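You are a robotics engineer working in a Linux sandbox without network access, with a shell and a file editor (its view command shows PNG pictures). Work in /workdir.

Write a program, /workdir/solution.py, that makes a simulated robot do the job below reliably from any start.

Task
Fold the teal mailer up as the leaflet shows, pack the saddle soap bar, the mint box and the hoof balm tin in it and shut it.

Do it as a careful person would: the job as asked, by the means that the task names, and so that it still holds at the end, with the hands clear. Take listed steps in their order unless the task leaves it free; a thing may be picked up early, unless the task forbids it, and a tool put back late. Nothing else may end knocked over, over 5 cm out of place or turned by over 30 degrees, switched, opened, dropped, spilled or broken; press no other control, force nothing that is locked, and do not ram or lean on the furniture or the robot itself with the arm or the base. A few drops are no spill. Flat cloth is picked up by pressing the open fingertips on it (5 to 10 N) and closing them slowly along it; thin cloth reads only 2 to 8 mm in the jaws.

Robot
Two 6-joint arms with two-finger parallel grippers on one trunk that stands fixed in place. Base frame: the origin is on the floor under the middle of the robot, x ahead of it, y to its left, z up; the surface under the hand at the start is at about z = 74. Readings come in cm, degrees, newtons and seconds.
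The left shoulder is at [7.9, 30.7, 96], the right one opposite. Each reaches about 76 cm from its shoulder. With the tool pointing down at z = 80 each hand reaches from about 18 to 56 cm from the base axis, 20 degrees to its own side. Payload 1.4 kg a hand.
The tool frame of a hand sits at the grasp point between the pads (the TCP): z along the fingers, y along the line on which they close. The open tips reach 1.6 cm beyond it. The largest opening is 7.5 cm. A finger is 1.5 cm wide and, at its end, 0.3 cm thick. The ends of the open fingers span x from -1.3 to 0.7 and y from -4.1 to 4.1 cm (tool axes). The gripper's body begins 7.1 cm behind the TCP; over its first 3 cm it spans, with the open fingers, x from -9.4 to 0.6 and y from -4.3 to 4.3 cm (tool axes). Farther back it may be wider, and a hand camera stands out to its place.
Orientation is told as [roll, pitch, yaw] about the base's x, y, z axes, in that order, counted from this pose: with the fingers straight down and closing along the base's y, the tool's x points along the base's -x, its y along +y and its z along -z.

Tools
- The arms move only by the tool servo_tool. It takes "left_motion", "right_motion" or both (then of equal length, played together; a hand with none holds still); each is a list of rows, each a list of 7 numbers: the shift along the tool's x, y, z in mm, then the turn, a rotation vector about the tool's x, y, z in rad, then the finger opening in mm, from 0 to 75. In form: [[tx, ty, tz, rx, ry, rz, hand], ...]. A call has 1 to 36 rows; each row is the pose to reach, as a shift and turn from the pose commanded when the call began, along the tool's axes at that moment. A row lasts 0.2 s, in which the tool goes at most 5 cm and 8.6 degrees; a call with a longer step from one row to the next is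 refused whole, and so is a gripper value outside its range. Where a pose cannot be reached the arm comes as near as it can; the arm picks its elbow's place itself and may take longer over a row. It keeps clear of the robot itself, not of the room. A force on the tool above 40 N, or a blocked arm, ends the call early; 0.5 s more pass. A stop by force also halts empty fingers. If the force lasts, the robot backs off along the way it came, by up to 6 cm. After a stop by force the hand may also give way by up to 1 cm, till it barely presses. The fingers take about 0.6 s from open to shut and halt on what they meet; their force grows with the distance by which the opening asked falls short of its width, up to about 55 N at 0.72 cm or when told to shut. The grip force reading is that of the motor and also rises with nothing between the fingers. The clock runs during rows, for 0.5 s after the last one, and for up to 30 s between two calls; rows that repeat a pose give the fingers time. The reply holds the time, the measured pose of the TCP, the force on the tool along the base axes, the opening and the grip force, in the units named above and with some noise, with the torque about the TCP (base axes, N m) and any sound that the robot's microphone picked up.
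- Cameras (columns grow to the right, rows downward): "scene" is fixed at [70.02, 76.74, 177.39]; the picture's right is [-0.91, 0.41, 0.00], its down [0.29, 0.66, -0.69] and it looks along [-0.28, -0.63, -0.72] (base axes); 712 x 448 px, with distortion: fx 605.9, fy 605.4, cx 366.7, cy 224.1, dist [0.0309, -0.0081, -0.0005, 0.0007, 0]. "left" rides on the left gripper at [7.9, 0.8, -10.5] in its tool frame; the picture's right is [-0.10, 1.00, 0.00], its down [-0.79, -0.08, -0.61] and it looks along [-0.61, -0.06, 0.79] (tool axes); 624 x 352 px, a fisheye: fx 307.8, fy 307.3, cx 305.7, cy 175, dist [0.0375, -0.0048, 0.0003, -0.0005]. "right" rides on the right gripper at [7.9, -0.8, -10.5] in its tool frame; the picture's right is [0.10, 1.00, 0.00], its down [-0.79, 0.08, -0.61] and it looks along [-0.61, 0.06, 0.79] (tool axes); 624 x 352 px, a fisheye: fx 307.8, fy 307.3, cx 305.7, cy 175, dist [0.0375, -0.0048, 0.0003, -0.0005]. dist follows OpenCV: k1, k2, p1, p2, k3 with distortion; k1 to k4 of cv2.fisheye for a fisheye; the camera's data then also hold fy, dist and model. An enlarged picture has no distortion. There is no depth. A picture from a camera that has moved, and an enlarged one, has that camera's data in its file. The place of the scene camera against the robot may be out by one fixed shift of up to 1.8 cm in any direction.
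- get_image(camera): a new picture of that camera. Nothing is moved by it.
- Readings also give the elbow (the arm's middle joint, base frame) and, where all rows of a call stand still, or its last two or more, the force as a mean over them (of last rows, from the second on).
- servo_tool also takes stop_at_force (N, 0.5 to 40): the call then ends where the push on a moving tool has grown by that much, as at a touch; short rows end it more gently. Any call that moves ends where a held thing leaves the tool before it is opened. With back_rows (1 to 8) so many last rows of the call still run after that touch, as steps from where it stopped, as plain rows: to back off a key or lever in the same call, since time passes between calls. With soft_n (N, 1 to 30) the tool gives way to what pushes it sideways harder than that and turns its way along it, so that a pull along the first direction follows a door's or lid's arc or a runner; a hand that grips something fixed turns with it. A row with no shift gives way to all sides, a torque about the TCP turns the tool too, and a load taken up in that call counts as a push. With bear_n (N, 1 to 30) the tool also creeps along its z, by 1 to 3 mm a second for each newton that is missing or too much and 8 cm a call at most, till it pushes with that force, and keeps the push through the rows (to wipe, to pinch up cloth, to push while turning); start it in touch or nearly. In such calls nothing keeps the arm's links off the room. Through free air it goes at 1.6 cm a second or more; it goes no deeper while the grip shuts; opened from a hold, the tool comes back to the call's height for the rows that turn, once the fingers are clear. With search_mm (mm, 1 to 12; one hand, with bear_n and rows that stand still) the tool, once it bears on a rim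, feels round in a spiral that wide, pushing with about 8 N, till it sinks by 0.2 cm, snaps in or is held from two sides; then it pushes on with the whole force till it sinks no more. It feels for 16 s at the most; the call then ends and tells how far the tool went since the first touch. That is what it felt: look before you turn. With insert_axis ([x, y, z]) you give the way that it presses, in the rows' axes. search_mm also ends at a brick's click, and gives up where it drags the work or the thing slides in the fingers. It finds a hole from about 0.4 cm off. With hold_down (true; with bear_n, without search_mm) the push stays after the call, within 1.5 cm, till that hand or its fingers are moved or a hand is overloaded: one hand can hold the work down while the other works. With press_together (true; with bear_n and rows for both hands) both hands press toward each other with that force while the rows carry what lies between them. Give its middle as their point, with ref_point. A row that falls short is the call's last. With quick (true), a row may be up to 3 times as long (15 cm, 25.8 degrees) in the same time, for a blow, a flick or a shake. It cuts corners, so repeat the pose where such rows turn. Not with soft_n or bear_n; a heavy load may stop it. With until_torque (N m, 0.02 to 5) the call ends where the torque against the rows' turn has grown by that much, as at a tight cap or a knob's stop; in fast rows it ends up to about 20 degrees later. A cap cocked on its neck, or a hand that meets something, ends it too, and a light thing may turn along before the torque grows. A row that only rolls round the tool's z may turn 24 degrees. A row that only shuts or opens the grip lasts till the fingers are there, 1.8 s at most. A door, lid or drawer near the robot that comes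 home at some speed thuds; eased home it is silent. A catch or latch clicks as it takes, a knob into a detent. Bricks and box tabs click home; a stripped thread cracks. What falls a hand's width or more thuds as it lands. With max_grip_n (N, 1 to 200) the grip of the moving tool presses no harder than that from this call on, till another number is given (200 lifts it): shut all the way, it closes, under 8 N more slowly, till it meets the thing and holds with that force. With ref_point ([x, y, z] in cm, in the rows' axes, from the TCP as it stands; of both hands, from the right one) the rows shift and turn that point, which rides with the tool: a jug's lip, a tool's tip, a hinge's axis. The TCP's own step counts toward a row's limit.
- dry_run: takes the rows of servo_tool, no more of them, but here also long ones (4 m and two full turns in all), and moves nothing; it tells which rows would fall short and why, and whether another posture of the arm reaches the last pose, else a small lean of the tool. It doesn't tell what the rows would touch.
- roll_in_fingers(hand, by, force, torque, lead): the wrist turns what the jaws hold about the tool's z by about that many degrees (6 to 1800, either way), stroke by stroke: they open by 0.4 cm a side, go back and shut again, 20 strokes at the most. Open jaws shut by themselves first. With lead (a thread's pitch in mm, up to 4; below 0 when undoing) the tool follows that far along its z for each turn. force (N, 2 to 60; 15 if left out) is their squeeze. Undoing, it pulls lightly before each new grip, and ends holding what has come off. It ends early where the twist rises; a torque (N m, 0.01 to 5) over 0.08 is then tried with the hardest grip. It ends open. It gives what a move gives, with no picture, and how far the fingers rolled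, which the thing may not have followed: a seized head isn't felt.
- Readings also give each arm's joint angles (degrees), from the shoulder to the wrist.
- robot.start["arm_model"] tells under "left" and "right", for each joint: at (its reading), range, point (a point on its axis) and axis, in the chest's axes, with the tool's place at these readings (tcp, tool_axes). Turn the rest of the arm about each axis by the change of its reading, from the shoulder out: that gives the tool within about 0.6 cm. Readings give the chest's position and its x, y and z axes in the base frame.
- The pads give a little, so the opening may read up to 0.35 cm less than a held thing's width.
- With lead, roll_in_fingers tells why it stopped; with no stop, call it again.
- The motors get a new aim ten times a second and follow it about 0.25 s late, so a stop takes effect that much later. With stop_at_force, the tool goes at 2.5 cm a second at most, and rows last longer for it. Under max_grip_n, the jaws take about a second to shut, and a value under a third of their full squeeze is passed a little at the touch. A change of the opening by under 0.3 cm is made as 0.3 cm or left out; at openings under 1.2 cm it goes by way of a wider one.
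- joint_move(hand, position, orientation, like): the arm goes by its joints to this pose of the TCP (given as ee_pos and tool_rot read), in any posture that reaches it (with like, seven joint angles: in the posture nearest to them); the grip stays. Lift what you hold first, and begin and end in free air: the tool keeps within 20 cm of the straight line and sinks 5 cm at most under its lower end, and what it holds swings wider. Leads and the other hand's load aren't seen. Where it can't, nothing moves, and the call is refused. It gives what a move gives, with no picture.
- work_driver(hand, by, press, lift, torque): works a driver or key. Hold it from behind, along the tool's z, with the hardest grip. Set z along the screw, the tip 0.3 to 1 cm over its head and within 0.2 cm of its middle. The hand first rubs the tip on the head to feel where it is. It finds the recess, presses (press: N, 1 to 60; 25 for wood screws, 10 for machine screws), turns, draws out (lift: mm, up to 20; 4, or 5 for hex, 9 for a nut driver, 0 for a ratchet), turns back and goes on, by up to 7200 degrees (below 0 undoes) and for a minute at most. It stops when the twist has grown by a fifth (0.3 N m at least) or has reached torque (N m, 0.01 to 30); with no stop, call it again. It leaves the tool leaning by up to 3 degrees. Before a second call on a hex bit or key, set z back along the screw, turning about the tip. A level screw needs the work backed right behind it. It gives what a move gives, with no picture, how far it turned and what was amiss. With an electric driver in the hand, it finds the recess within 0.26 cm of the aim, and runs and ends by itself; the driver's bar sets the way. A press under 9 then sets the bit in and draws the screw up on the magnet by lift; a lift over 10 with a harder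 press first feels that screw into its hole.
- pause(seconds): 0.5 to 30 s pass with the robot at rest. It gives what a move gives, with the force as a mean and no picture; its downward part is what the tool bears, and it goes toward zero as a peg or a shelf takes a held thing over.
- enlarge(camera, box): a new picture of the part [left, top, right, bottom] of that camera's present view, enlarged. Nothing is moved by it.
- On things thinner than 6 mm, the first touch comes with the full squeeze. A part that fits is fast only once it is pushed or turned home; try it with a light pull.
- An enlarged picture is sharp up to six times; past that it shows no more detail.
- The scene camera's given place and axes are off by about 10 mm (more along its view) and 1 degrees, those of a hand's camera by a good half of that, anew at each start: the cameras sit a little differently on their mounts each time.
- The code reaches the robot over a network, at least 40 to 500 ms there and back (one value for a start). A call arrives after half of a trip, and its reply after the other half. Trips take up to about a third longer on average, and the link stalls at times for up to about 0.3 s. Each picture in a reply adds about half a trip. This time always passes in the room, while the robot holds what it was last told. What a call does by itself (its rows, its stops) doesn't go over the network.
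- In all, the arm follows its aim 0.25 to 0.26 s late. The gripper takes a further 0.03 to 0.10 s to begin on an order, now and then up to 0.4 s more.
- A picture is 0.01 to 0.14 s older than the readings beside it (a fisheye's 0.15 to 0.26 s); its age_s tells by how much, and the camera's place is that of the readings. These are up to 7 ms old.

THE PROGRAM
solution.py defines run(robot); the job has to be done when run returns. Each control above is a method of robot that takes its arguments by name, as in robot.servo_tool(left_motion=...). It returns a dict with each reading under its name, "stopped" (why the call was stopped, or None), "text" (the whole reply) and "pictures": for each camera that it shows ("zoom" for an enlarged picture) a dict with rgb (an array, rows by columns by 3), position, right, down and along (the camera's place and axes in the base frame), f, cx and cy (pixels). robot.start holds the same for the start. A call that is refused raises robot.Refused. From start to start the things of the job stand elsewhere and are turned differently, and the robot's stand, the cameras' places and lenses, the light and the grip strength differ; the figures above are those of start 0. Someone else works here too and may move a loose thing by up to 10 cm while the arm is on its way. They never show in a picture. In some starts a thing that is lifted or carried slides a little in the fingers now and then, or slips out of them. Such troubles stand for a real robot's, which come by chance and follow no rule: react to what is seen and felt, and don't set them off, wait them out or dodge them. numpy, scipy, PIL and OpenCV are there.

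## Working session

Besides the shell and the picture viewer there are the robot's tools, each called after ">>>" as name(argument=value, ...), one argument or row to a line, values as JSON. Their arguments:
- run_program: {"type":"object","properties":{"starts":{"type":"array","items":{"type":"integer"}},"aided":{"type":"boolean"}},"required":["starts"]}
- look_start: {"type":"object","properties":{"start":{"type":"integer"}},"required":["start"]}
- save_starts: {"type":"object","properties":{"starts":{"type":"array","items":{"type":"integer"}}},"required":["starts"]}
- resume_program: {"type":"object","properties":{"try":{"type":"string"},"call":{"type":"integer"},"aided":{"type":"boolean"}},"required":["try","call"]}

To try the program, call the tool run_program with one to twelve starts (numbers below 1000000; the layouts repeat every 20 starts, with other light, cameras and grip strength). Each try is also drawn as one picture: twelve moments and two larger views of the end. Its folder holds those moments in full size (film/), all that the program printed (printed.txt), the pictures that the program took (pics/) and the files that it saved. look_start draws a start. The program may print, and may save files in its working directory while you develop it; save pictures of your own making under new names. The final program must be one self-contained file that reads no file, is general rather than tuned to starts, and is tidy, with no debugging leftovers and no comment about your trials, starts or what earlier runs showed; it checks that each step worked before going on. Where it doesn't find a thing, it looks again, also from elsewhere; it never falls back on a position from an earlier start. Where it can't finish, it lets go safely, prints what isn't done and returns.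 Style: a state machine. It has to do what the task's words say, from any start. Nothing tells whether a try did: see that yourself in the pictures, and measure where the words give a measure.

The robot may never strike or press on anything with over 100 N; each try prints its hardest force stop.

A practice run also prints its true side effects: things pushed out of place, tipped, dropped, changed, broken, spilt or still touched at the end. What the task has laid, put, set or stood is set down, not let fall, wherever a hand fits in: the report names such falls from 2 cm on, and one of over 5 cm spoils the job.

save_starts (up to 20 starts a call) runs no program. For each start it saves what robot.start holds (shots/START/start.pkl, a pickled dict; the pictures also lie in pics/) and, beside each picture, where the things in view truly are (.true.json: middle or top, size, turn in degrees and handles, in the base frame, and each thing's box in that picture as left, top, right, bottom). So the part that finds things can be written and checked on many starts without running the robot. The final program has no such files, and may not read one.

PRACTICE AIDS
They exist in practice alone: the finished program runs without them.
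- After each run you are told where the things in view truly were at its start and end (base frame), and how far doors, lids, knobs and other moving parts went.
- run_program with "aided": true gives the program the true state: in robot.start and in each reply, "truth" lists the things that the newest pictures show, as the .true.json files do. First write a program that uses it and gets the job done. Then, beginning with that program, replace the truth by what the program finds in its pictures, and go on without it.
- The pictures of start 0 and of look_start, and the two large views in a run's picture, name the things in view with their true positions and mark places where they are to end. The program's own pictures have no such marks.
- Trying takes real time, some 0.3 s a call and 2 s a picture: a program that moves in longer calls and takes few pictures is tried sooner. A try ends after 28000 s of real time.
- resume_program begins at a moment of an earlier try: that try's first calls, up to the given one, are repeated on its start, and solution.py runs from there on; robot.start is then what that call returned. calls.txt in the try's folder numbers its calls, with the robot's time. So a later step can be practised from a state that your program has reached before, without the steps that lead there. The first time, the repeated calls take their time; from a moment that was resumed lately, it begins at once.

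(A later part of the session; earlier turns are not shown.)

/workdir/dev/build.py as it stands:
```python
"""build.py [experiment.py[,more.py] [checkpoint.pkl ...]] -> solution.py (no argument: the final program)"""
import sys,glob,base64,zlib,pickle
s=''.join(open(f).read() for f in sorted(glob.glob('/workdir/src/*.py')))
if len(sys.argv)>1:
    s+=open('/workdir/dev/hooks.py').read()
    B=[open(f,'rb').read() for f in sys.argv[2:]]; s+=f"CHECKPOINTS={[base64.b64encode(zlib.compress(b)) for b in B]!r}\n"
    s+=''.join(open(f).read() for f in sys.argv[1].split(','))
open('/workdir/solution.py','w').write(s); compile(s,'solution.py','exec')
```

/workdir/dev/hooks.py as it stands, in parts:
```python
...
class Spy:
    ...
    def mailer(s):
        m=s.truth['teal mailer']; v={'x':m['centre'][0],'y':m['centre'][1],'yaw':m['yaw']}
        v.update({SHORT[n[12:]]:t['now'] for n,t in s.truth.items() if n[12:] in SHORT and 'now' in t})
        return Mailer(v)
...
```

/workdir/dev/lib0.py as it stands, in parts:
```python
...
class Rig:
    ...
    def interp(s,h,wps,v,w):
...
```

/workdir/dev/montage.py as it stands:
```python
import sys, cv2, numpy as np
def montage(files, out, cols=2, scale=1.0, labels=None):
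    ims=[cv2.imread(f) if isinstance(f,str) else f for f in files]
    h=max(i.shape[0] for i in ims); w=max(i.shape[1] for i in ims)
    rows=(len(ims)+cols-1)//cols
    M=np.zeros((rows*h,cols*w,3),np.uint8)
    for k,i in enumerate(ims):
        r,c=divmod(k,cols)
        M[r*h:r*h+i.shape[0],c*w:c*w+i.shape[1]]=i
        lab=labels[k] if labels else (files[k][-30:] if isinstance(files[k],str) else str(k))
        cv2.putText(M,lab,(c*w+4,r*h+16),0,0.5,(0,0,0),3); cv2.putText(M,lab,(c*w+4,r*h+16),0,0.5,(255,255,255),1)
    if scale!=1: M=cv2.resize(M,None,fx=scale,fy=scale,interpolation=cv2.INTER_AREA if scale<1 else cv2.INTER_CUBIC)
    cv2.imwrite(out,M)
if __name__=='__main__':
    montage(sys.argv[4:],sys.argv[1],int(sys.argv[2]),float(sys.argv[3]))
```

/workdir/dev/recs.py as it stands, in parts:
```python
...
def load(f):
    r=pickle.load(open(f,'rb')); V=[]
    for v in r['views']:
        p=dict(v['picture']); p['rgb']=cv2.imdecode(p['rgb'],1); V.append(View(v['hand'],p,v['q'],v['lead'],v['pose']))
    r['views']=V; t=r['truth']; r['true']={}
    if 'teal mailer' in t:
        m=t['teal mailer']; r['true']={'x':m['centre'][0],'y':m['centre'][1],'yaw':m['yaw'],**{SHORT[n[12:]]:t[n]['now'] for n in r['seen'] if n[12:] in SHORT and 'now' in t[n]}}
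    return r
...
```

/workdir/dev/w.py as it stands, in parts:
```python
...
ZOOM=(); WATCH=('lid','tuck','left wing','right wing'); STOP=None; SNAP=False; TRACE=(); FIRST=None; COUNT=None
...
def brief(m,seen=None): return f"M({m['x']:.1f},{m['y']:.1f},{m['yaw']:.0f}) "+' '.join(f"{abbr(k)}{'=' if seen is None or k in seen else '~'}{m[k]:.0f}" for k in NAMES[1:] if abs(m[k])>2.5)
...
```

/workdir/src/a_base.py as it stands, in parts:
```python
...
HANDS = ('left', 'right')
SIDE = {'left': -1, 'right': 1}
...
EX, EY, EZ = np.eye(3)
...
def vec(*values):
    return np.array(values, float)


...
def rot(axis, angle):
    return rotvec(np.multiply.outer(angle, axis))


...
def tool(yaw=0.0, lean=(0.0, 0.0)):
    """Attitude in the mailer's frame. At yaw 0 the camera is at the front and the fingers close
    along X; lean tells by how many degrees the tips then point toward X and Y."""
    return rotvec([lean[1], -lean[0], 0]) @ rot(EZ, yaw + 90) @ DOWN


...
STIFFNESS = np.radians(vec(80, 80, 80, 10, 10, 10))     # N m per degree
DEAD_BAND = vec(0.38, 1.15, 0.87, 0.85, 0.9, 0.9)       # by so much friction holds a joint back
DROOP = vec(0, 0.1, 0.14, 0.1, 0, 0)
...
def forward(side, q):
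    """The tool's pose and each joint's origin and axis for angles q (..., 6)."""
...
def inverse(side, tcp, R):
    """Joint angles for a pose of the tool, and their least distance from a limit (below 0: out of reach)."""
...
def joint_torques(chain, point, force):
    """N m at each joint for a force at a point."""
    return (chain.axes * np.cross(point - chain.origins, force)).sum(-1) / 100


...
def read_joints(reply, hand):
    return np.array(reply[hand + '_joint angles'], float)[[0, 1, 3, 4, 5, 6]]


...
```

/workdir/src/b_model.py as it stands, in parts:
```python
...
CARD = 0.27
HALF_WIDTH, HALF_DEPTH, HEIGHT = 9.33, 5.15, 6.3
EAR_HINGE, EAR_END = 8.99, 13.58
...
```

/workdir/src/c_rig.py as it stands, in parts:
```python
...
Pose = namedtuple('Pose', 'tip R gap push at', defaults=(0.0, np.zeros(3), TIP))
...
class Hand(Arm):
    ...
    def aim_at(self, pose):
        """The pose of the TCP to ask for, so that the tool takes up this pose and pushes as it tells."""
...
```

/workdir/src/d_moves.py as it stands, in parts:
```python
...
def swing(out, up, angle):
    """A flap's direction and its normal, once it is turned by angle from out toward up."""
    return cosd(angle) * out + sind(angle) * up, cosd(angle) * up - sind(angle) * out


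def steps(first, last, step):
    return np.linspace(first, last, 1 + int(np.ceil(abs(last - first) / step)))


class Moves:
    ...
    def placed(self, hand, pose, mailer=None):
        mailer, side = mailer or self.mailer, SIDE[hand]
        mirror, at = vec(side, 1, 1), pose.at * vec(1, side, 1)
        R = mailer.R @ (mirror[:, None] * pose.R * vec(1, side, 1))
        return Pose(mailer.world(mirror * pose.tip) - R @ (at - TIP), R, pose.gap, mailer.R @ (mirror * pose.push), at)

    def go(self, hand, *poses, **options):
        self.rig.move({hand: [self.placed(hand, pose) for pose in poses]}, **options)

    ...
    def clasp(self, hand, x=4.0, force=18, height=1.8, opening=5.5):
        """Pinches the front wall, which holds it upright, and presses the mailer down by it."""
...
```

```bash
cd /workdir; cut -c1-200 runs/093_start5/log.txt runs/094_start14/log.txt
```

```text
147 t333 front_wall
    148 front_wall r tip=[ 17.2 -10.2  10.1] e=[ 0.2 -0.2  0.1] dR=[-1. -1. -1.] g=0.00
        M(38.3,0.3,74.1,-91) lfe=1
    150 hold l tip=[5.7 1.7 4.9] e=[ 0.2 -0.1 -0.1] dR=[-0.  0.  1.] g=0.00
        M(38.3,0.3,74.1,-91) lfe=1 front=20
    152 hold l tip=[ 6.1  0.8 -0.4] e=[ 0.6 -1.  -0.8] dR=[-2.  2. -0.] g=0.00
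        M(38.3,0.3,74.1,-91) lfe=1 front=20
   ! 154 stopped in row 18 (right hand): the force on the tool passed its limit at 40 N (the readings are from after the stop); the commanded pose is now the measured one []
    154 bend_front_wall r tip=[  3.7 -13.1   0.6] e=[0. 0. 0.] dR=[0. 0. 0.] g=0.00
        M(38.3,0.3,74.1,-91) front=20 lfe=1
front_wall - stopped in row 18 (right hand): the force on the tool passed its limit at 40 N (the readings are from after the stop); the commanded pose is now the measured one
  saw a0.91 M(38.1,0.1,-92) front=20 back=87 lid=-38 lfe=4 lbe=-38 rfe=3 rbe=-39 rw=11 | [ 0.01 -0.14 -0.25] 
132 t315 ears left
    138 fold_ear l tip=[16.4 -9.3  5.3] e=[-0.2 -0.5 -0.2] dR=[-1.  0. -0.] g=0.00
        M(38.1,1.2,74.2,-89) lfe=-19 back=84
    140 fold_ear l tip=[10.8 -9.8  2.2] e=[ 0.4 -1.   0.1] dR=[-3.  0.  1.] g=0.00
        M(38.1,1.1,74.2,-89) lfe=-19 back=84
    142 fold_ear l tip=[ 6.5 -3.4  2.1] e=[ 0.1 -0.3 -0. ] dR=[-0. -0. -0.] g=0.00
        M(38.1,1.1,74.2,-89) lfe=168 lbe=-29 back=84
    145 fold_ear l tip=[18.  -1.9  5.9] e=[ 0.1  0.6 -0.1] dR=[1. 0. 1.] g=0.00
        M(38.1,1.2,74.2,-89) lfe=97 back=84 lbe=-29
    147 fold_ear l tip=[16.2 11.1  5.3] e=[0.3 0.3 0.2] dR=[1. 0. 0.] g=0.00
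        M(38.1,1.2,74.2,-89) lbe=-29 back=84 lfe=97
    149 fold_ear l tip=[ 9.7 10.8  2. ] e=[-0.  -0.1  0.2] dR=[-0. -0. -0.] g=0.00
        M(38.1,1.2,74.2,-89) lbe=-29 back=84 lfe=97
    151 fold_ear l tip=[6.1 4.9 2.7] e=[0.1 0.8 0.5] dR=[ 2. -0.  1.] g=0.00
        M(38.1,1.2,74.2,-89) lbe=12 lfe=97 back=77
    154 fold_ear l tip=[17.9  1.7  6.1] e=[ 0.2  0.4 -0.1] dR=[1. 0. 1.] g=0.00
        M(38.1,1.2,74.2,-89) lbe=20 lfe=97 back=77
  saw a0.82 M(38.7,0.7,-89) front=87 back=78 lid=-38 tuck=-3 lfe=97 lbe=21 li=3 rfe=-19 rbe=-29 rw=10 ro=-4 rt=4 ri=4 | [ 0.21 -0.1   0.46] 
```

```bash
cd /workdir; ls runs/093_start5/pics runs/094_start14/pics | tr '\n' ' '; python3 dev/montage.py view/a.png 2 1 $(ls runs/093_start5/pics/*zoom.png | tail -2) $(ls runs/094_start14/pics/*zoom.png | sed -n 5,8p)
```

```text
runs/093_start5/pics: 181_right.json 181_right.png 183_zoom.json 183_zoom.png 185_zoom.json 185_zoom.png 188_zoom.json 188_zoom.png 190_zoom.json 190_zoom.png 193_left.json 193_left.png 194_right.json 194_right.png  runs/094_start14/pics: 165_right.json 165_right.png 173_zoom.json 173_zoom.png 175_zoom.json 175_zoom.png 177_zoom.json 177_zoom.png 180_zoom.json 180_zoom.png 182_zoom.json 182_zoom.png 185_zoom.json 185_zoom.png 187_zoom.json 187_zoom.png 190_zoom.json 190_zoom.png 195_left.json 195_left.png 196_right.json 196_right.png 
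```

View /workdir/view/a.png

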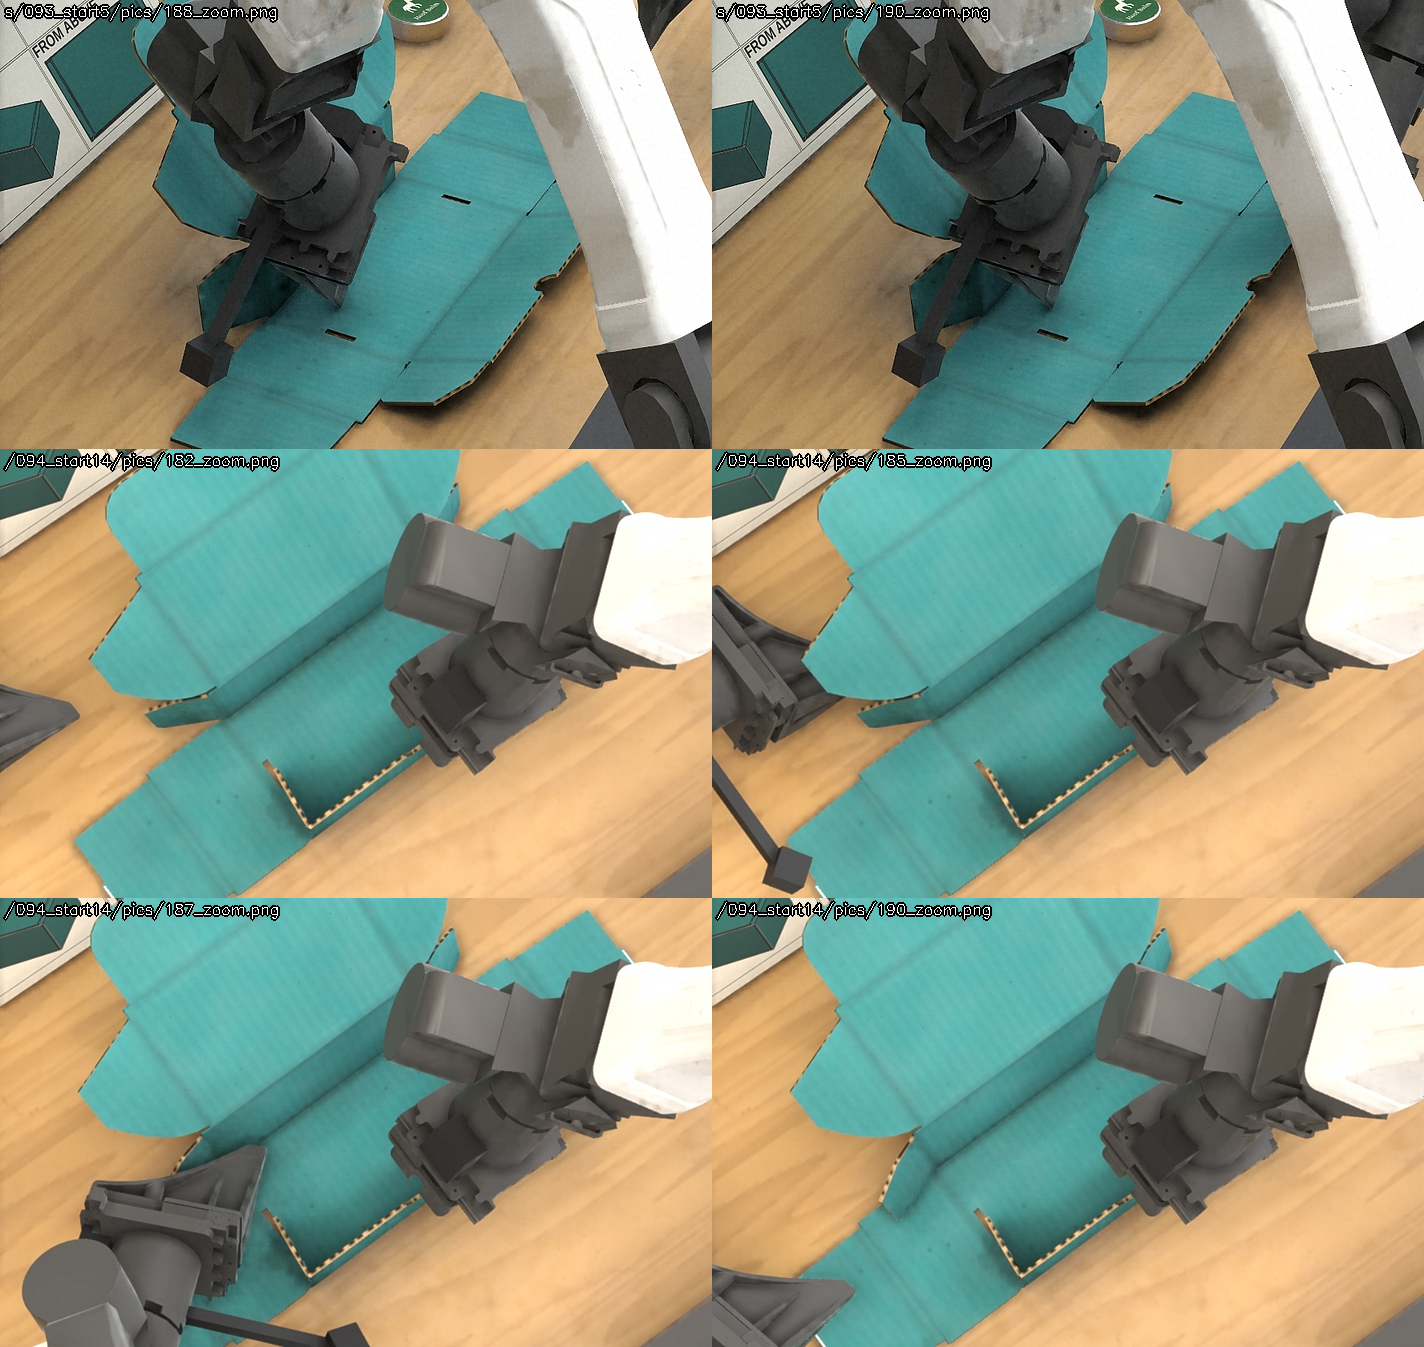

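```bash
cd /workdir; cat > dev/o.py <<'E'
COUNT=0; TRACE=('FIRST',); SNAP='zl'; ZOOM=((-10,5,2),7); WATCH=('back','left back ear')
def FIRST(job):
    global TRACE
    self=job; hand='left'; wall='back'; TRACE=()
    self.go(hand, Pose(vec(22, -2, 11), tool(10, (-48, 0)))); self.clasp('right')
    back = 1
    up, inward = swing(back * EY, EZ, self.mailer[wall])
    hinge = vec(EAR_HINGE, back * HALF_DEPTH, CARD / 2) + 2.0 * up
    rest = min(self.mailer[f'{hand} {wall} ear'], 40)
    def pose(angle, push=0.0, away=0.0):
        along, normal = swing(EX, inward, angle)
        R = rot(EZ, -np.interp(angle, (40, 130), (0, 20 + 20 * back))) @ tool(0, (-61, 0))
        return Pose(hinge + 3.2 * along - 0.6 * normal - away * R[:, 2], R, 0, push * normal)
    behind = pose(rest - 35)
    behind = behind._replace(tip=behind.tip + (min(rest, 0) / 25 - 0.6 - 0.6 * back) * inward)
    self.go(hand, behind._replace(tip=behind.tip - 7 * behind.R[:, 2]))
    self.go(hand, behind, speed=1.5, rest=1)
    TRACE=('FIRST',)
    self.go(hand,*(pose(a,1.6) for a in steps(rest-10,0,12)),speed=.8)
    for a in (24,48,66,84,102): self.go(hand,pose(a-9,1.6),pose(a,1.6),speed=.8)
    raise SystemExit
E
python3 dev/build.py dev/w.py,dev/o.py runs/086_start14/ck_132.pkl
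```

```text
(no output)
```

>>> resume_program(
  try="086_start14",
  call=132,
  aided=true,
)

```text
start 14: the program ran to its end; ended at 340 s after 25 calls; force stops 0; side effects: prize box front is still touched; picture: runs/095_start14/film.png
truly, at the start (base frame, cm): teal mailer middle [25.6, 11.7, 74.1], turned -61.0 degrees; saddle soap bar middle [40.1, 39.2, 74.9], turned 44.0 degrees; teal mailer inside top [25.9, 11.9, 74.3], turned -61.0 degrees; mint box middle [56.0, 42.5, 74.8], turned -89.0 degrees; hoof balm tin middle [21.3, -24.8, 74.9], turned -38.0 degrees; teal mailer right outer wall middle [31.6, 0.7, 74.1], turned to -0.0 degrees (shut 90.0, open 0.0); teal mailer right front ear middle [23.9, -2.1, 74.1], turned to -0.0 degrees (shut 90.0, open 0.0); teal mailer right wall top middle [33.3, -2.3, 74.1], turned to -0.0 degrees (shut 90.0, open 0.0); teal mailer right inner wall middle [34.9, -5.3, 74.1], turned to -0.0 degrees (shut 90.0, open 0.0); teal mailer front wall middle [18.3, 7.7, 74.1], turned to 0.0 degrees (shut 90.0, open 0.0); teal mailer right back ear middle [38.1, 5.8, 74.1], turned to 0.0 degrees (shut 90.0, open 0.0); teal mailer left lid wing middle [34.8, 28.8, 74.1], turned to 0.0 degrees (shut 90.0, open 0.0); teal mailer back wall middle [32.8, 15.7, 74.1], turned to -0.0 degrees (shut 90.0, open 0.0); teal mailer left back ear middle [27.2, 25.5, 74.1], turned to 0.0 degrees (shut 90.0, open 0.0); teal mailer lid middle [39.9, 19.6, 74.1], turned to -0.0 degrees (shut 90.0, open 0.0); teal mailer right lid wing middle [45.0, 10.4, 74.1], turned to 0.0 degrees (shut 90.0, open 0.0)
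truly, at the end (base frame, cm): teal mailer middle [38.1, 1.2, 74.2], turned -89.0 degrees; saddle soap bar middle [40.1, 39.2, 74.9], turned 44.0 degrees; teal mailer inside top [38.5, 1.2, 74.3], turned -89.0 degrees; mint box middle [56.0, 42.5, 74.8], turned -89.0 degrees; hoof balm tin middle [21.3, -24.8, 74.9], turned -38.0 degrees; teal mailer left outer wall middle [37.8, 13.7, 74.2], turned to 0.0 degrees (shut 90.0, open 0.0); teal mailer left back ear middle [42.5, 12.3, 77.3], turned to 25.3 degrees (shut 90.0, open 0.0); teal mailer front wall middle [32.9, 1.1, 77.3], turned to 89.3 degrees (shut 90.0, open 0.0); teal mailer right front ear middle [32.4, -10.1, 77.1], turned to -19.0 degrees (shut 90.0, open 0.0); teal mailer left front ear middle [31.9, 12.2, 77.1], turned to -19.0 degrees (shut 90.0, open 0.0); teal mailer left wall top middle [37.7, 17.2, 74.2], turned to 0.4 degrees (shut 90.0, open 0.0); teal mailer right outer wall middle [38.3, -11.3, 74.2], turned to 0.0 degrees (shut 90.0, open 0.0); teal mailer left inner wall middle [37.6, 20.6, 74.2], turned to 0.2 degrees (shut 90.0, open 0.0); teal mailer left lid wing middle [47.6, 11.9, 83.8], turned to 1.3 degrees (shut 90.0, open 0.0); teal mailer back wall middle [43.7, 1.3, 77.3], turned to 80.3 degrees (shut 90.0, open 0.0); teal mailer right wall top middle [38.4, -14.8, 74.2], turned to 0.1 degrees (shut 90.0, open 0.0)
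truly, parts that move: teal mailer right outer wall turns from 90 (shut) to 0 (open) degrees: -0 at the start, -0 to -0 on the way, 0 at the end; teal mailer right front ear turns from 90 (shut) to 0 (open) degrees: -0 at the start, -19 to -0 on the way, -19 at the end; teal mailer right wall top turns from 90 (shut) to 0 (open) degrees: -0 at the start, -0 to 0.1 on the way, 0.1 at the end; teal mailer right inner wall turns from 90 (shut) to 0 (open) degrees: -0 at the start, -0 to -0 on the way, 0 at the end; teal mailer front wall turns from 90 (shut) to 0 (open) degrees: 0 at the start, 0 to 89.3 on the way, 89.3 at the end; teal mailer right back ear turns from 90 (shut) to 0 (open) degrees: 0 at the start, -29.2 to 0 on the way, -29.2 at the end; teal mailer left lid wing turns from 90 (shut) to 0 (open) degrees: 0 at the start, 0 to 1.3 on the way, 1.3 at the end; teal mailer back wall turns from 90 (shut) to 0 (open) degrees: -0 at the start, -0 to 85.3 on the way, 80.3 at the end
```

```bash
cd /workdir; cut -c1-200 runs/095_start14/log.txt; python3 dev/montage.py view/a.png 4 0.68 $(ls runs/095_start14/pics/*zoom.png) $(ls runs/095_start14/pics/*left.png | tail -6)
```

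```text
    140 FIRST l tip=[12.2  5.2  1.6] e=[ 0.  -0.7 -0.5] dR=[-2.  0. -0.] g=0.00
        M(38.1,1.2,74.2,-89) lbe=22 back=84
    143 FIRST l tip=[12.2  4.1  1.9] e=[ 0.1 -0.4 -0.3] dR=[-1.  0. -0.] g=0.00
        M(38.1,1.2,74.2,-89) lbe=38 back=84
    146 FIRST l tip=[11.6  2.   2.2] e=[-0.  -1.3 -0. ] dR=[-3. -0. -1.] g=0.00
        M(38.1,1.2,74.2,-89) lbe=57 back=84
    149 FIRST l tip=[10.6  1.   2.2] e=[-0.3 -1.7 -0.1] dR=[-3. -1. -2.] g=0.00
        M(38.1,1.2,74.2,-89) lbe=25 back=84
    152 FIRST l tip=[9.7 0.7 2.1] e=[-0.2 -1.5 -0.3] dR=[-2. -1. -2.] g=0.00
        M(38.1,1.2,74.2,-89) lbe=25 back=80
    155 FIRST l tip=[8.7 1.1 2.4] e=[-0.2 -0.9  0.1] dR=[-1. -0. -2.] g=0.00
        M(38.1,1.2,74.2,-89) lbe=25 back=80
```

View /workdir/view/a.png

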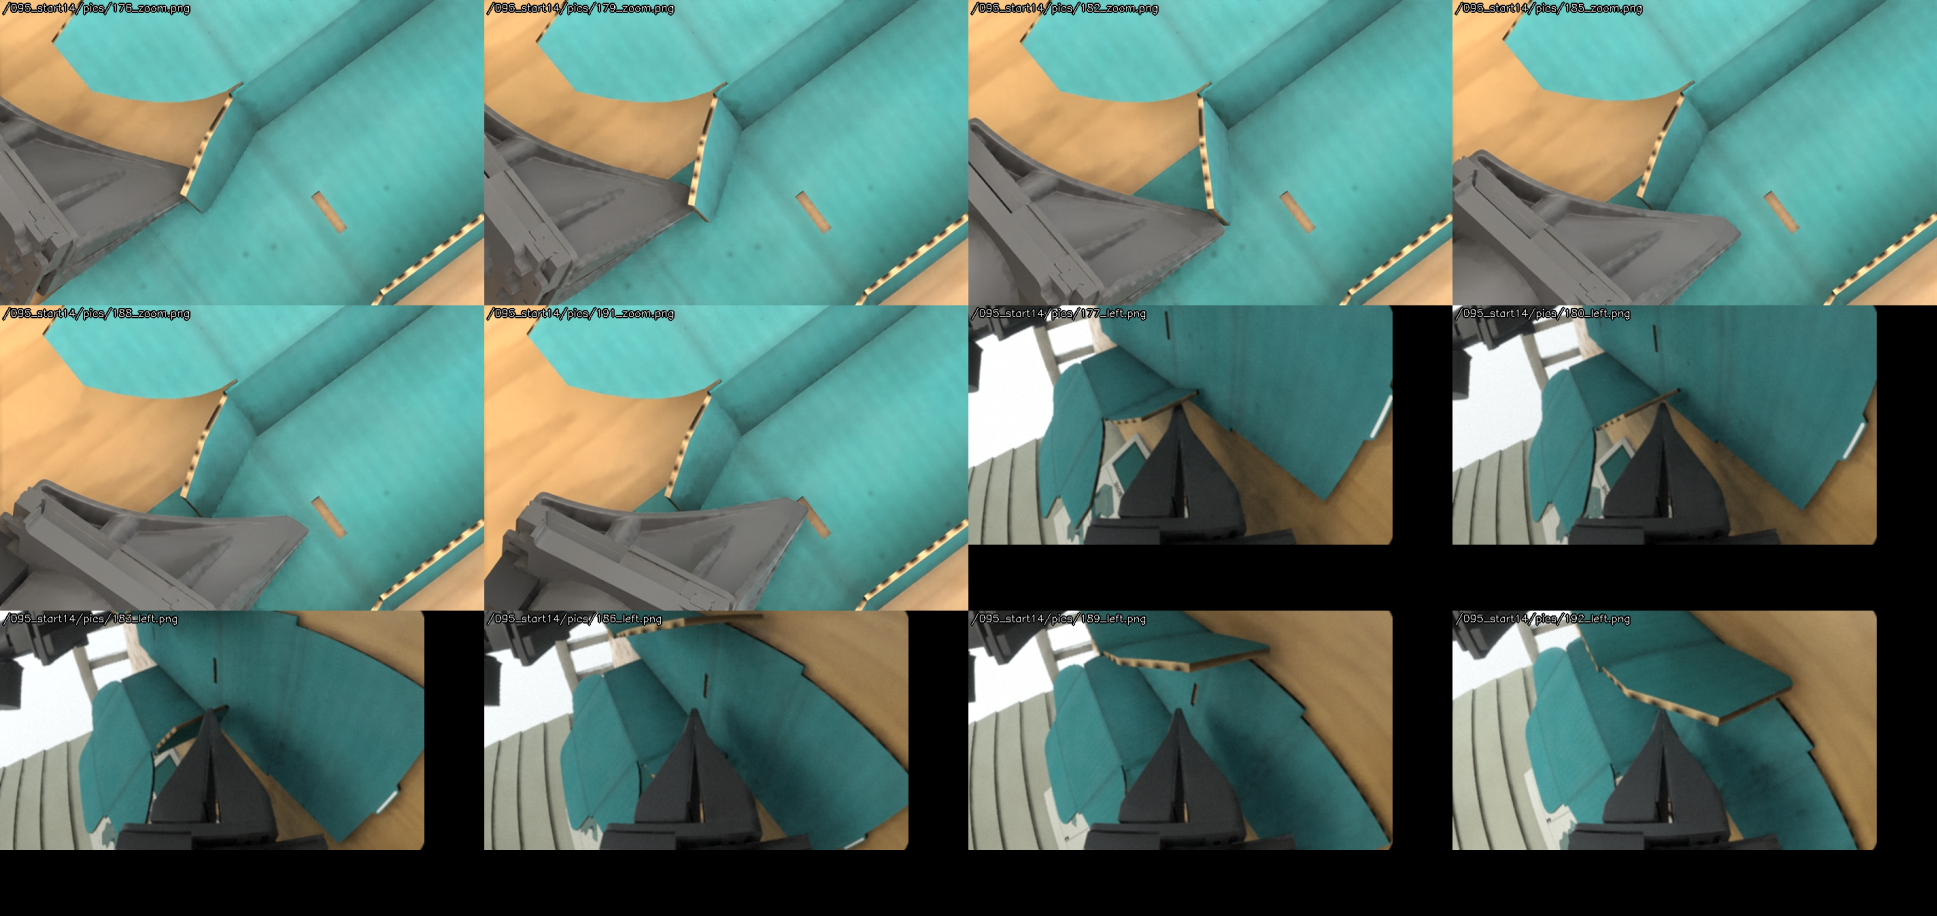

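```bash
cd /workdir; export OMP_NUM_THREADS=1; cat > dev/cks.py <<'E'
exec(open('/workdir/dev/recs.py').read())
import io
class Dev(Job): pass
class Spy: pass
def load_ck(f):
    d=pickle.load(open(f,'rb'))
    class U(pickle.Unpickler):
        def persistent_load(s,n): return None if n=='robot' else globals()[n]
    return U(io.BytesIO(d['job'])).load(),d
E
cat > /tmp/g5.py <<'E'
exec(open('/workdir/dev/cks.py').read())
for d in sorted(glob.glob('/workdir/runs/08[36]*')):
    for h in HANDS:
        D=[];L=[]
        for f in sorted(glob.glob(d+'/ck_*.pkl')):
            j,_=load_ck(f); a=j.rig.hands[h]; D.append(inverse(a.side,a.aim.tip,a.aim.R)[0]-read_joints(j.rig.reply,h)); L.append(a.lead/DEAD_BAND)
        D,L=np.array(D),np.array(L); out=[]
        for k in range(6):
            p,n=D[L[:,k]>.95,k],D[L[:,k]<-.95,k]
            out.append(f"{np.median(p) if len(p) else np.nan:5.2f}/{np.median(n) if len(n) else np.nan:5.2f}({np.std(np.r_[p-np.median(p) if len(p) else [],n-np.median(n) if len(n) else []]):.2f})")
        print(d[14:].ljust(12),h[0],' '.join(out))
print(DEAD_BAND,DROOP)
E
python3 /tmp/g5.py
```

```text
083_start2   l  0.24/-0.40(0.22)   nan/-0.83(0.14)  0.90/-1.10(0.18)  0.42/-0.89(0.14)  0.50/-1.33(0.23)  0.61/-0.92(0.24)
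083_start2   r  0.37/-0.26(0.16)  1.54/-0.90(0.13)  0.79/-1.41(0.15)  1.39/-0.87(0.43)  0.54/-0.77(0.14)  0.62/-0.58(0.17)
083_start7   l  0.61/-0.29(0.16)   nan/-0.93(0.12)  0.96/-1.19(0.19)  0.37/-0.90(0.17)  0.57/-0.67(0.19)  0.64/-0.41(0.15)
083_start7   r  0.42/-0.34(0.12)   nan/-0.98(0.15)  0.74/-1.40(0.17)  0.80/-0.72(0.23)  0.71/-0.76(0.14)  0.66/-0.58(0.10)
086_start0   l  0.21/-0.68(0.40)  1.46/-0.93(0.55)  0.93/-0.54(0.42)  1.28/-1.75(0.83)  0.65/-0.73(0.77)  0.39/-0.11(0.37)
086_start0   r  1.13/-0.27(0.59)   nan/-1.99(0.82)  1.11/ 0.62(0.86) -1.00/-1.17(0.82)  2.17/-0.60(1.30) -0.28/-1.17(0.76)
086_start1   l  0.39/-0.40(0.13)  0.62/-0.95(0.13)  0.75/-1.05(0.13)  0.78/-0.76(0.38)  0.37/-0.62(0.18)  0.46/-0.69(0.18)
086_start1   r  0.48/-0.36(0.12)  0.90/-0.94(0.18)  0.95/-1.03(0.25)  0.51/-0.65(0.47)  0.65/-0.75(0.14)  0.49/-0.49(0.16)
086_start10  l -0.33/-0.26(0.17)   nan/-1.11(0.17)  0.95/  nan(0.39)  0.23/-0.88(0.67)  0.60/-0.79(0.34)  0.61/-0.40(0.21)
086_start10  r  0.27/-0.35(0.10)  1.89/-0.93(0.14)  0.60/-1.35(0.13)  2.73/-0.64(0.23)  0.65/-0.44(0.23)  0.75/-0.71(0.09)
086_start14  l  0.48/-0.50(0.17)   nan/-0.87(0.16)  0.81/-0.88(0.26)  0.66/-1.02(0.26)  0.65/-0.96(0.15)  0.44/-0.78(0.17)
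086_start14  r  0.56/-0.42(0.15)   nan/-0.94(0.26)  0.90/-1.51(0.27)  0.97/-1.03(0.23)  0.61/-0.84(0.19)  0.66/-0.66(0.19)
086_start17  l  0.48/-0.46(0.16)   nan/-1.02(0.19)  0.68/-0.83(0.22)  0.90/-0.78(0.41)  0.59/-0.98(0.16)  0.46/-0.52(0.14)
086_start17  r  0.37/-0.24(0.15)   nan/-0.90(0.21)  0.76/-0.80(0.24)  0.77/-0.79(0.40)  0.47/-0.84(0.16)  0.58/-0.76(0.16)
086_start5   l  0.41/-0.45(0.20)   nan/-1.12(0.45)  0.89/-1.15(0.28)  0.51/-0.97(0.43)  0.41/-0.62(0.31)  0.42/-0.46(0.14)
086_start5   r  0.49/-0.35(0.25)  0.70/-0.91(0.47)  0.92/-0.61(0.34)  0.35/-1.02(0.62)  0.55/-0.70(0.16)  0.62/-0.57(0.17)
[0.38 1.15 0.87 0.85 0.9  0.9 ] [0.   0.1  0.14 0.1  0.   0.  ]
```

```bash
cd /workdir; export OMP_NUM_THREADS=1; cat > /tmp/g6.py <<'E'
exec(open('/workdir/dev/cks.py').read())
j,_=load_ck('/workdir/runs/086_start14/ck_132.pkl'); m=j.mailer; print(brief(m))
for hand,wall in (('left','back'),('right','back'),('left','front')):
    a=j.rig.hands[hand]; back=1 if wall=='back' else -1
    up, inward = swing(back*EY, EZ, m[wall]); hinge = vec(EAR_HINGE, back*HALF_DEPTH, CARD / 2) + 2.0 * up
    def pose(angle, push=0.0, away=0.0):
        along, normal = swing(EX, inward, angle)
        R = rot(EZ, -np.interp(angle, (40, 130), (0, 20 + 20 * back))) @ tool(0, (-61, 0))
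        return Pose(hinge + 3.2 * along - 0.6 * normal - away * R[:, 2], R, 0, push * normal)
    k=vec(SIDE[hand],1,1); print(hand,wall)
    for ang in range(-36,170,6):
        p=j.placed(hand,pose(ang,1.6)); a.aim_at(p); ch=forward(a.side,a.q)
        J=np.cross(ch.axes,p.tip-ch.origins)*np.pi/180
        give=joint_torques(ch,p.tip,p.push)/STIFFNESS
        if ang%24==0: print(ang,'q',a.q.round(0),'lead',(a.lead/DEAD_BAND).round(1),'FF',(give@J@m.R*k).round(2),'leadXYZ',(a.lead@J@m.R*k).round(2),'band',(np.abs(DEAD_BAND[:,None]*J@m.R).sum(0)).round(1))
E
python3 /tmp/g6.py
```

```text
M(38.1,0.7,-89) front=88 back=86 lid=-37 lfe=-18 lbe=-31 li=3 rfe=-18 rbe=-31 rw=10 ro=-3 rt=3 ri=3
left back
-24 q [ 2. 58. 90. 26. 29.  7.] lead [-1.  -1.   1.   0.4 -1.  -1. ] FF [ 0.04 -0.67 -0.16] leadXYZ [ 0.17 -0.12  0.73] band [0.5 1.3 1.3]
0 q [ 1. 56. 94. 25. 29.  5.] lead [-1. -1.  1. -1. -1. -1.] FF [-0.14 -0.8  -0.06] leadXYZ [0.14 0.21 0.66] band [0.5 1.3 1.3]
24 q [ 1. 54. 99. 22. 29.  6.] lead [ 1.  -1.   1.  -1.  -0.9  1. ] FF [-0.28 -0.78  0.05] leadXYZ [-0.4  -0.04  0.74] band [0.5 1.3 1.3]
48 q [  2.  50. 109.   9.  30.  14.] lead [ 1. -1.  1. -1.  1.  1.] FF [-0.36 -0.66  0.13] leadXYZ [-0.14  0.02  0.27] band [0.5 1.4 1.2]
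72 q [  4.  45. 126. -21.  34.  36.] lead [ 1. -1.  1. -1.  1.  1.] FF [-0.37 -0.45  0.17] leadXYZ [-0.14  0.06  0.35] band [0.5 1.5 1.3]
96 q [  7.  44. 137. -45.  43.  53.] lead [ 1.  -0.9  1.  -1.   1.   1. ] FF [-0.33 -0.09  0.25] leadXYZ [-0.12  0.06  0.44] band [0.6 1.5 1.3]
120 q [ 12.  45. 144. -62.  55.  67.] lead [ 1.  1.  1. -1.  1.  1.] FF [-0.24  0.31  0.41] leadXYZ [ 0.08 -0.67 -0.83] band [0.7 1.5 1.4]
144 q [ 15.  46. 144. -67.  61.  72.] lead [ 1.  1. -1.  1.  1.  1.] FF [-0.08  0.66  0.51] leadXYZ [-0.09  0.08 -0.77] band [0.8 1.5 1.5]
168 q [ 16.  46. 141. -64.  62.  73.] lead [ 1.  1. -1.  1.  1.  1.] FF [0.14 0.9  0.48] leadXYZ [-0.09  0.07 -0.78] band [0.8 1.5 1.5]
right back
-24 q [ 4. 60. 86. 29. 29.  6.] lead [-1.  -1.   1.  -0.1 -1.  -1. ] FF [ 0.04 -0.66 -0.17] leadXYZ [0.17 0.02 0.73] band [0.5 1.3 1.4]
0 q [ 4. 58. 90. 28. 29.  5.] lead [-1. -1.  1. -1. -1. -1.] FF [-0.14 -0.78 -0.07] leadXYZ [0.15 0.22 0.67] band [0.5 1.3 1.3]
24 q [ 4. 56. 95. 25. 29.  5.] lead [ 1.  -1.   1.  -1.  -0.9  1. ] FF [-0.29 -0.78  0.04] leadXYZ [-0.41 -0.03  0.75] band [0.5 1.3 1.3]
48 q [  4.  52. 105.  12.  30.  14.] lead [ 1. -1.  1. -1.  1.  1.] FF [-0.38 -0.66  0.12] leadXYZ [-0.15  0.03  0.28] band [0.5 1.4 1.2]
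72 q [  6.  46. 122. -18.  34.  35.] lead [ 1. -1.  1. -1.  1.  1.] FF [-0.39 -0.46  0.17] leadXYZ [-0.15  0.06  0.36] band [0.5 1.5 1.3]
96 q [  9.  45. 134. -43.  43.  53.] lead [ 1. -1.  1. -1.  1.  1.] FF [-0.34 -0.1   0.25] leadXYZ [-0.14  0.09  0.49] band [0.6 1.5 1.4]
120 q [ 14.  45. 141. -59.  54.  67.] lead [ 1.  1.  1. -1.  1.  1.] FF [-0.25  0.3   0.41] leadXYZ [ 0.06 -0.67 -0.87] band [0.7 1.5 1.4]
144 q [ 17.  46. 141. -64.  61.  72.] lead [ 1.  1. -1.  1.  1.  1.] FF [-0.08  0.65  0.51] leadXYZ [-0.1   0.08 -0.78] band [0.7 1.5 1.5]
168 q [ 18.  47. 138. -61.  61.  72.] lead [ 1.  1. -1.  1.  1.  1.] FF [0.14 0.9  0.48] leadXYZ [-0.1   0.07 -0.79] band [0.8 1.5 1.5]
left front
-24 q [  4.  41. 133.  -3.  29.  10.] lead [-1.  1. -1.  1. -1. -1.] FF [ 0.14  0.84 -0.06] leadXYZ [ 0.07  0.04 -0.16] band [0.4 1.4 0.9]
0 q [  2.  42. 129.   2.  29.   7.] lead [-1.  1. -1.  1. -1. -1.] FF [0.06 0.88 0.05] leadXYZ [ 0.08  0.04 -0.16] band [0.4 1.4 1. ]
24 q [  2.  43. 126.   5.  29.   7.] lead [ 0.4  1.  -1.   1.  -0.9  0.2] FF [-0.05  0.77  0.15] leadXYZ [-0.19 -0.12 -0.11] band [0.4 1.4 1. ]
48 q [  3.  44. 123.   5.  29.   9.] lead [ 1.   1.  -1.  -0.1 -0.2  1. ] FF [-0.16  0.53  0.22] leadXYZ [-0.27  0.09 -0.3 ] band [0.4 1.4 1. ]
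72 q [  5.  45. 121.   3.  30.  12.] lead [ 1.  1. -1. -1.  1.  1.] FF [-0.25  0.2   0.25] leadXYZ [-0.15  0.36 -0.64] band [0.5 1.4 1.1]
96 q [  7.  45. 121.  -0.  30.  16.] lead [ 1.   1.  -0.6 -1.   1.   1. ] FF [-0.29 -0.17  0.22] leadXYZ [-0.14  0.12 -0.7 ] band [0.5 1.4 1.1]
120 q [  9.  45. 122.  -5.  31.  21.] lead [ 1.   0.2  1.  -1.   1.   1. ] FF [-0.27 -0.51  0.15] leadXYZ [-0.04 -0.47 -0.49] band [0.6 1.4 1.1]
144 q [ 11.  44. 124. -10.  31.  25.] lead [ 1. -1.  1. -1.  1.  1.] FF [-0.19 -0.79  0.06] leadXYZ [-0.13  0.01  0.28] band [0.6 1.5 1.1]
168 q [ 13.  44. 128. -15.  32.  28.] lead [ 1. -1.  1. -1.  1.  1.] FF [-0.08 -0.94 -0.04] leadXYZ [-0.13  0.01  0.29] band [0.6 1.5 1.1]
```

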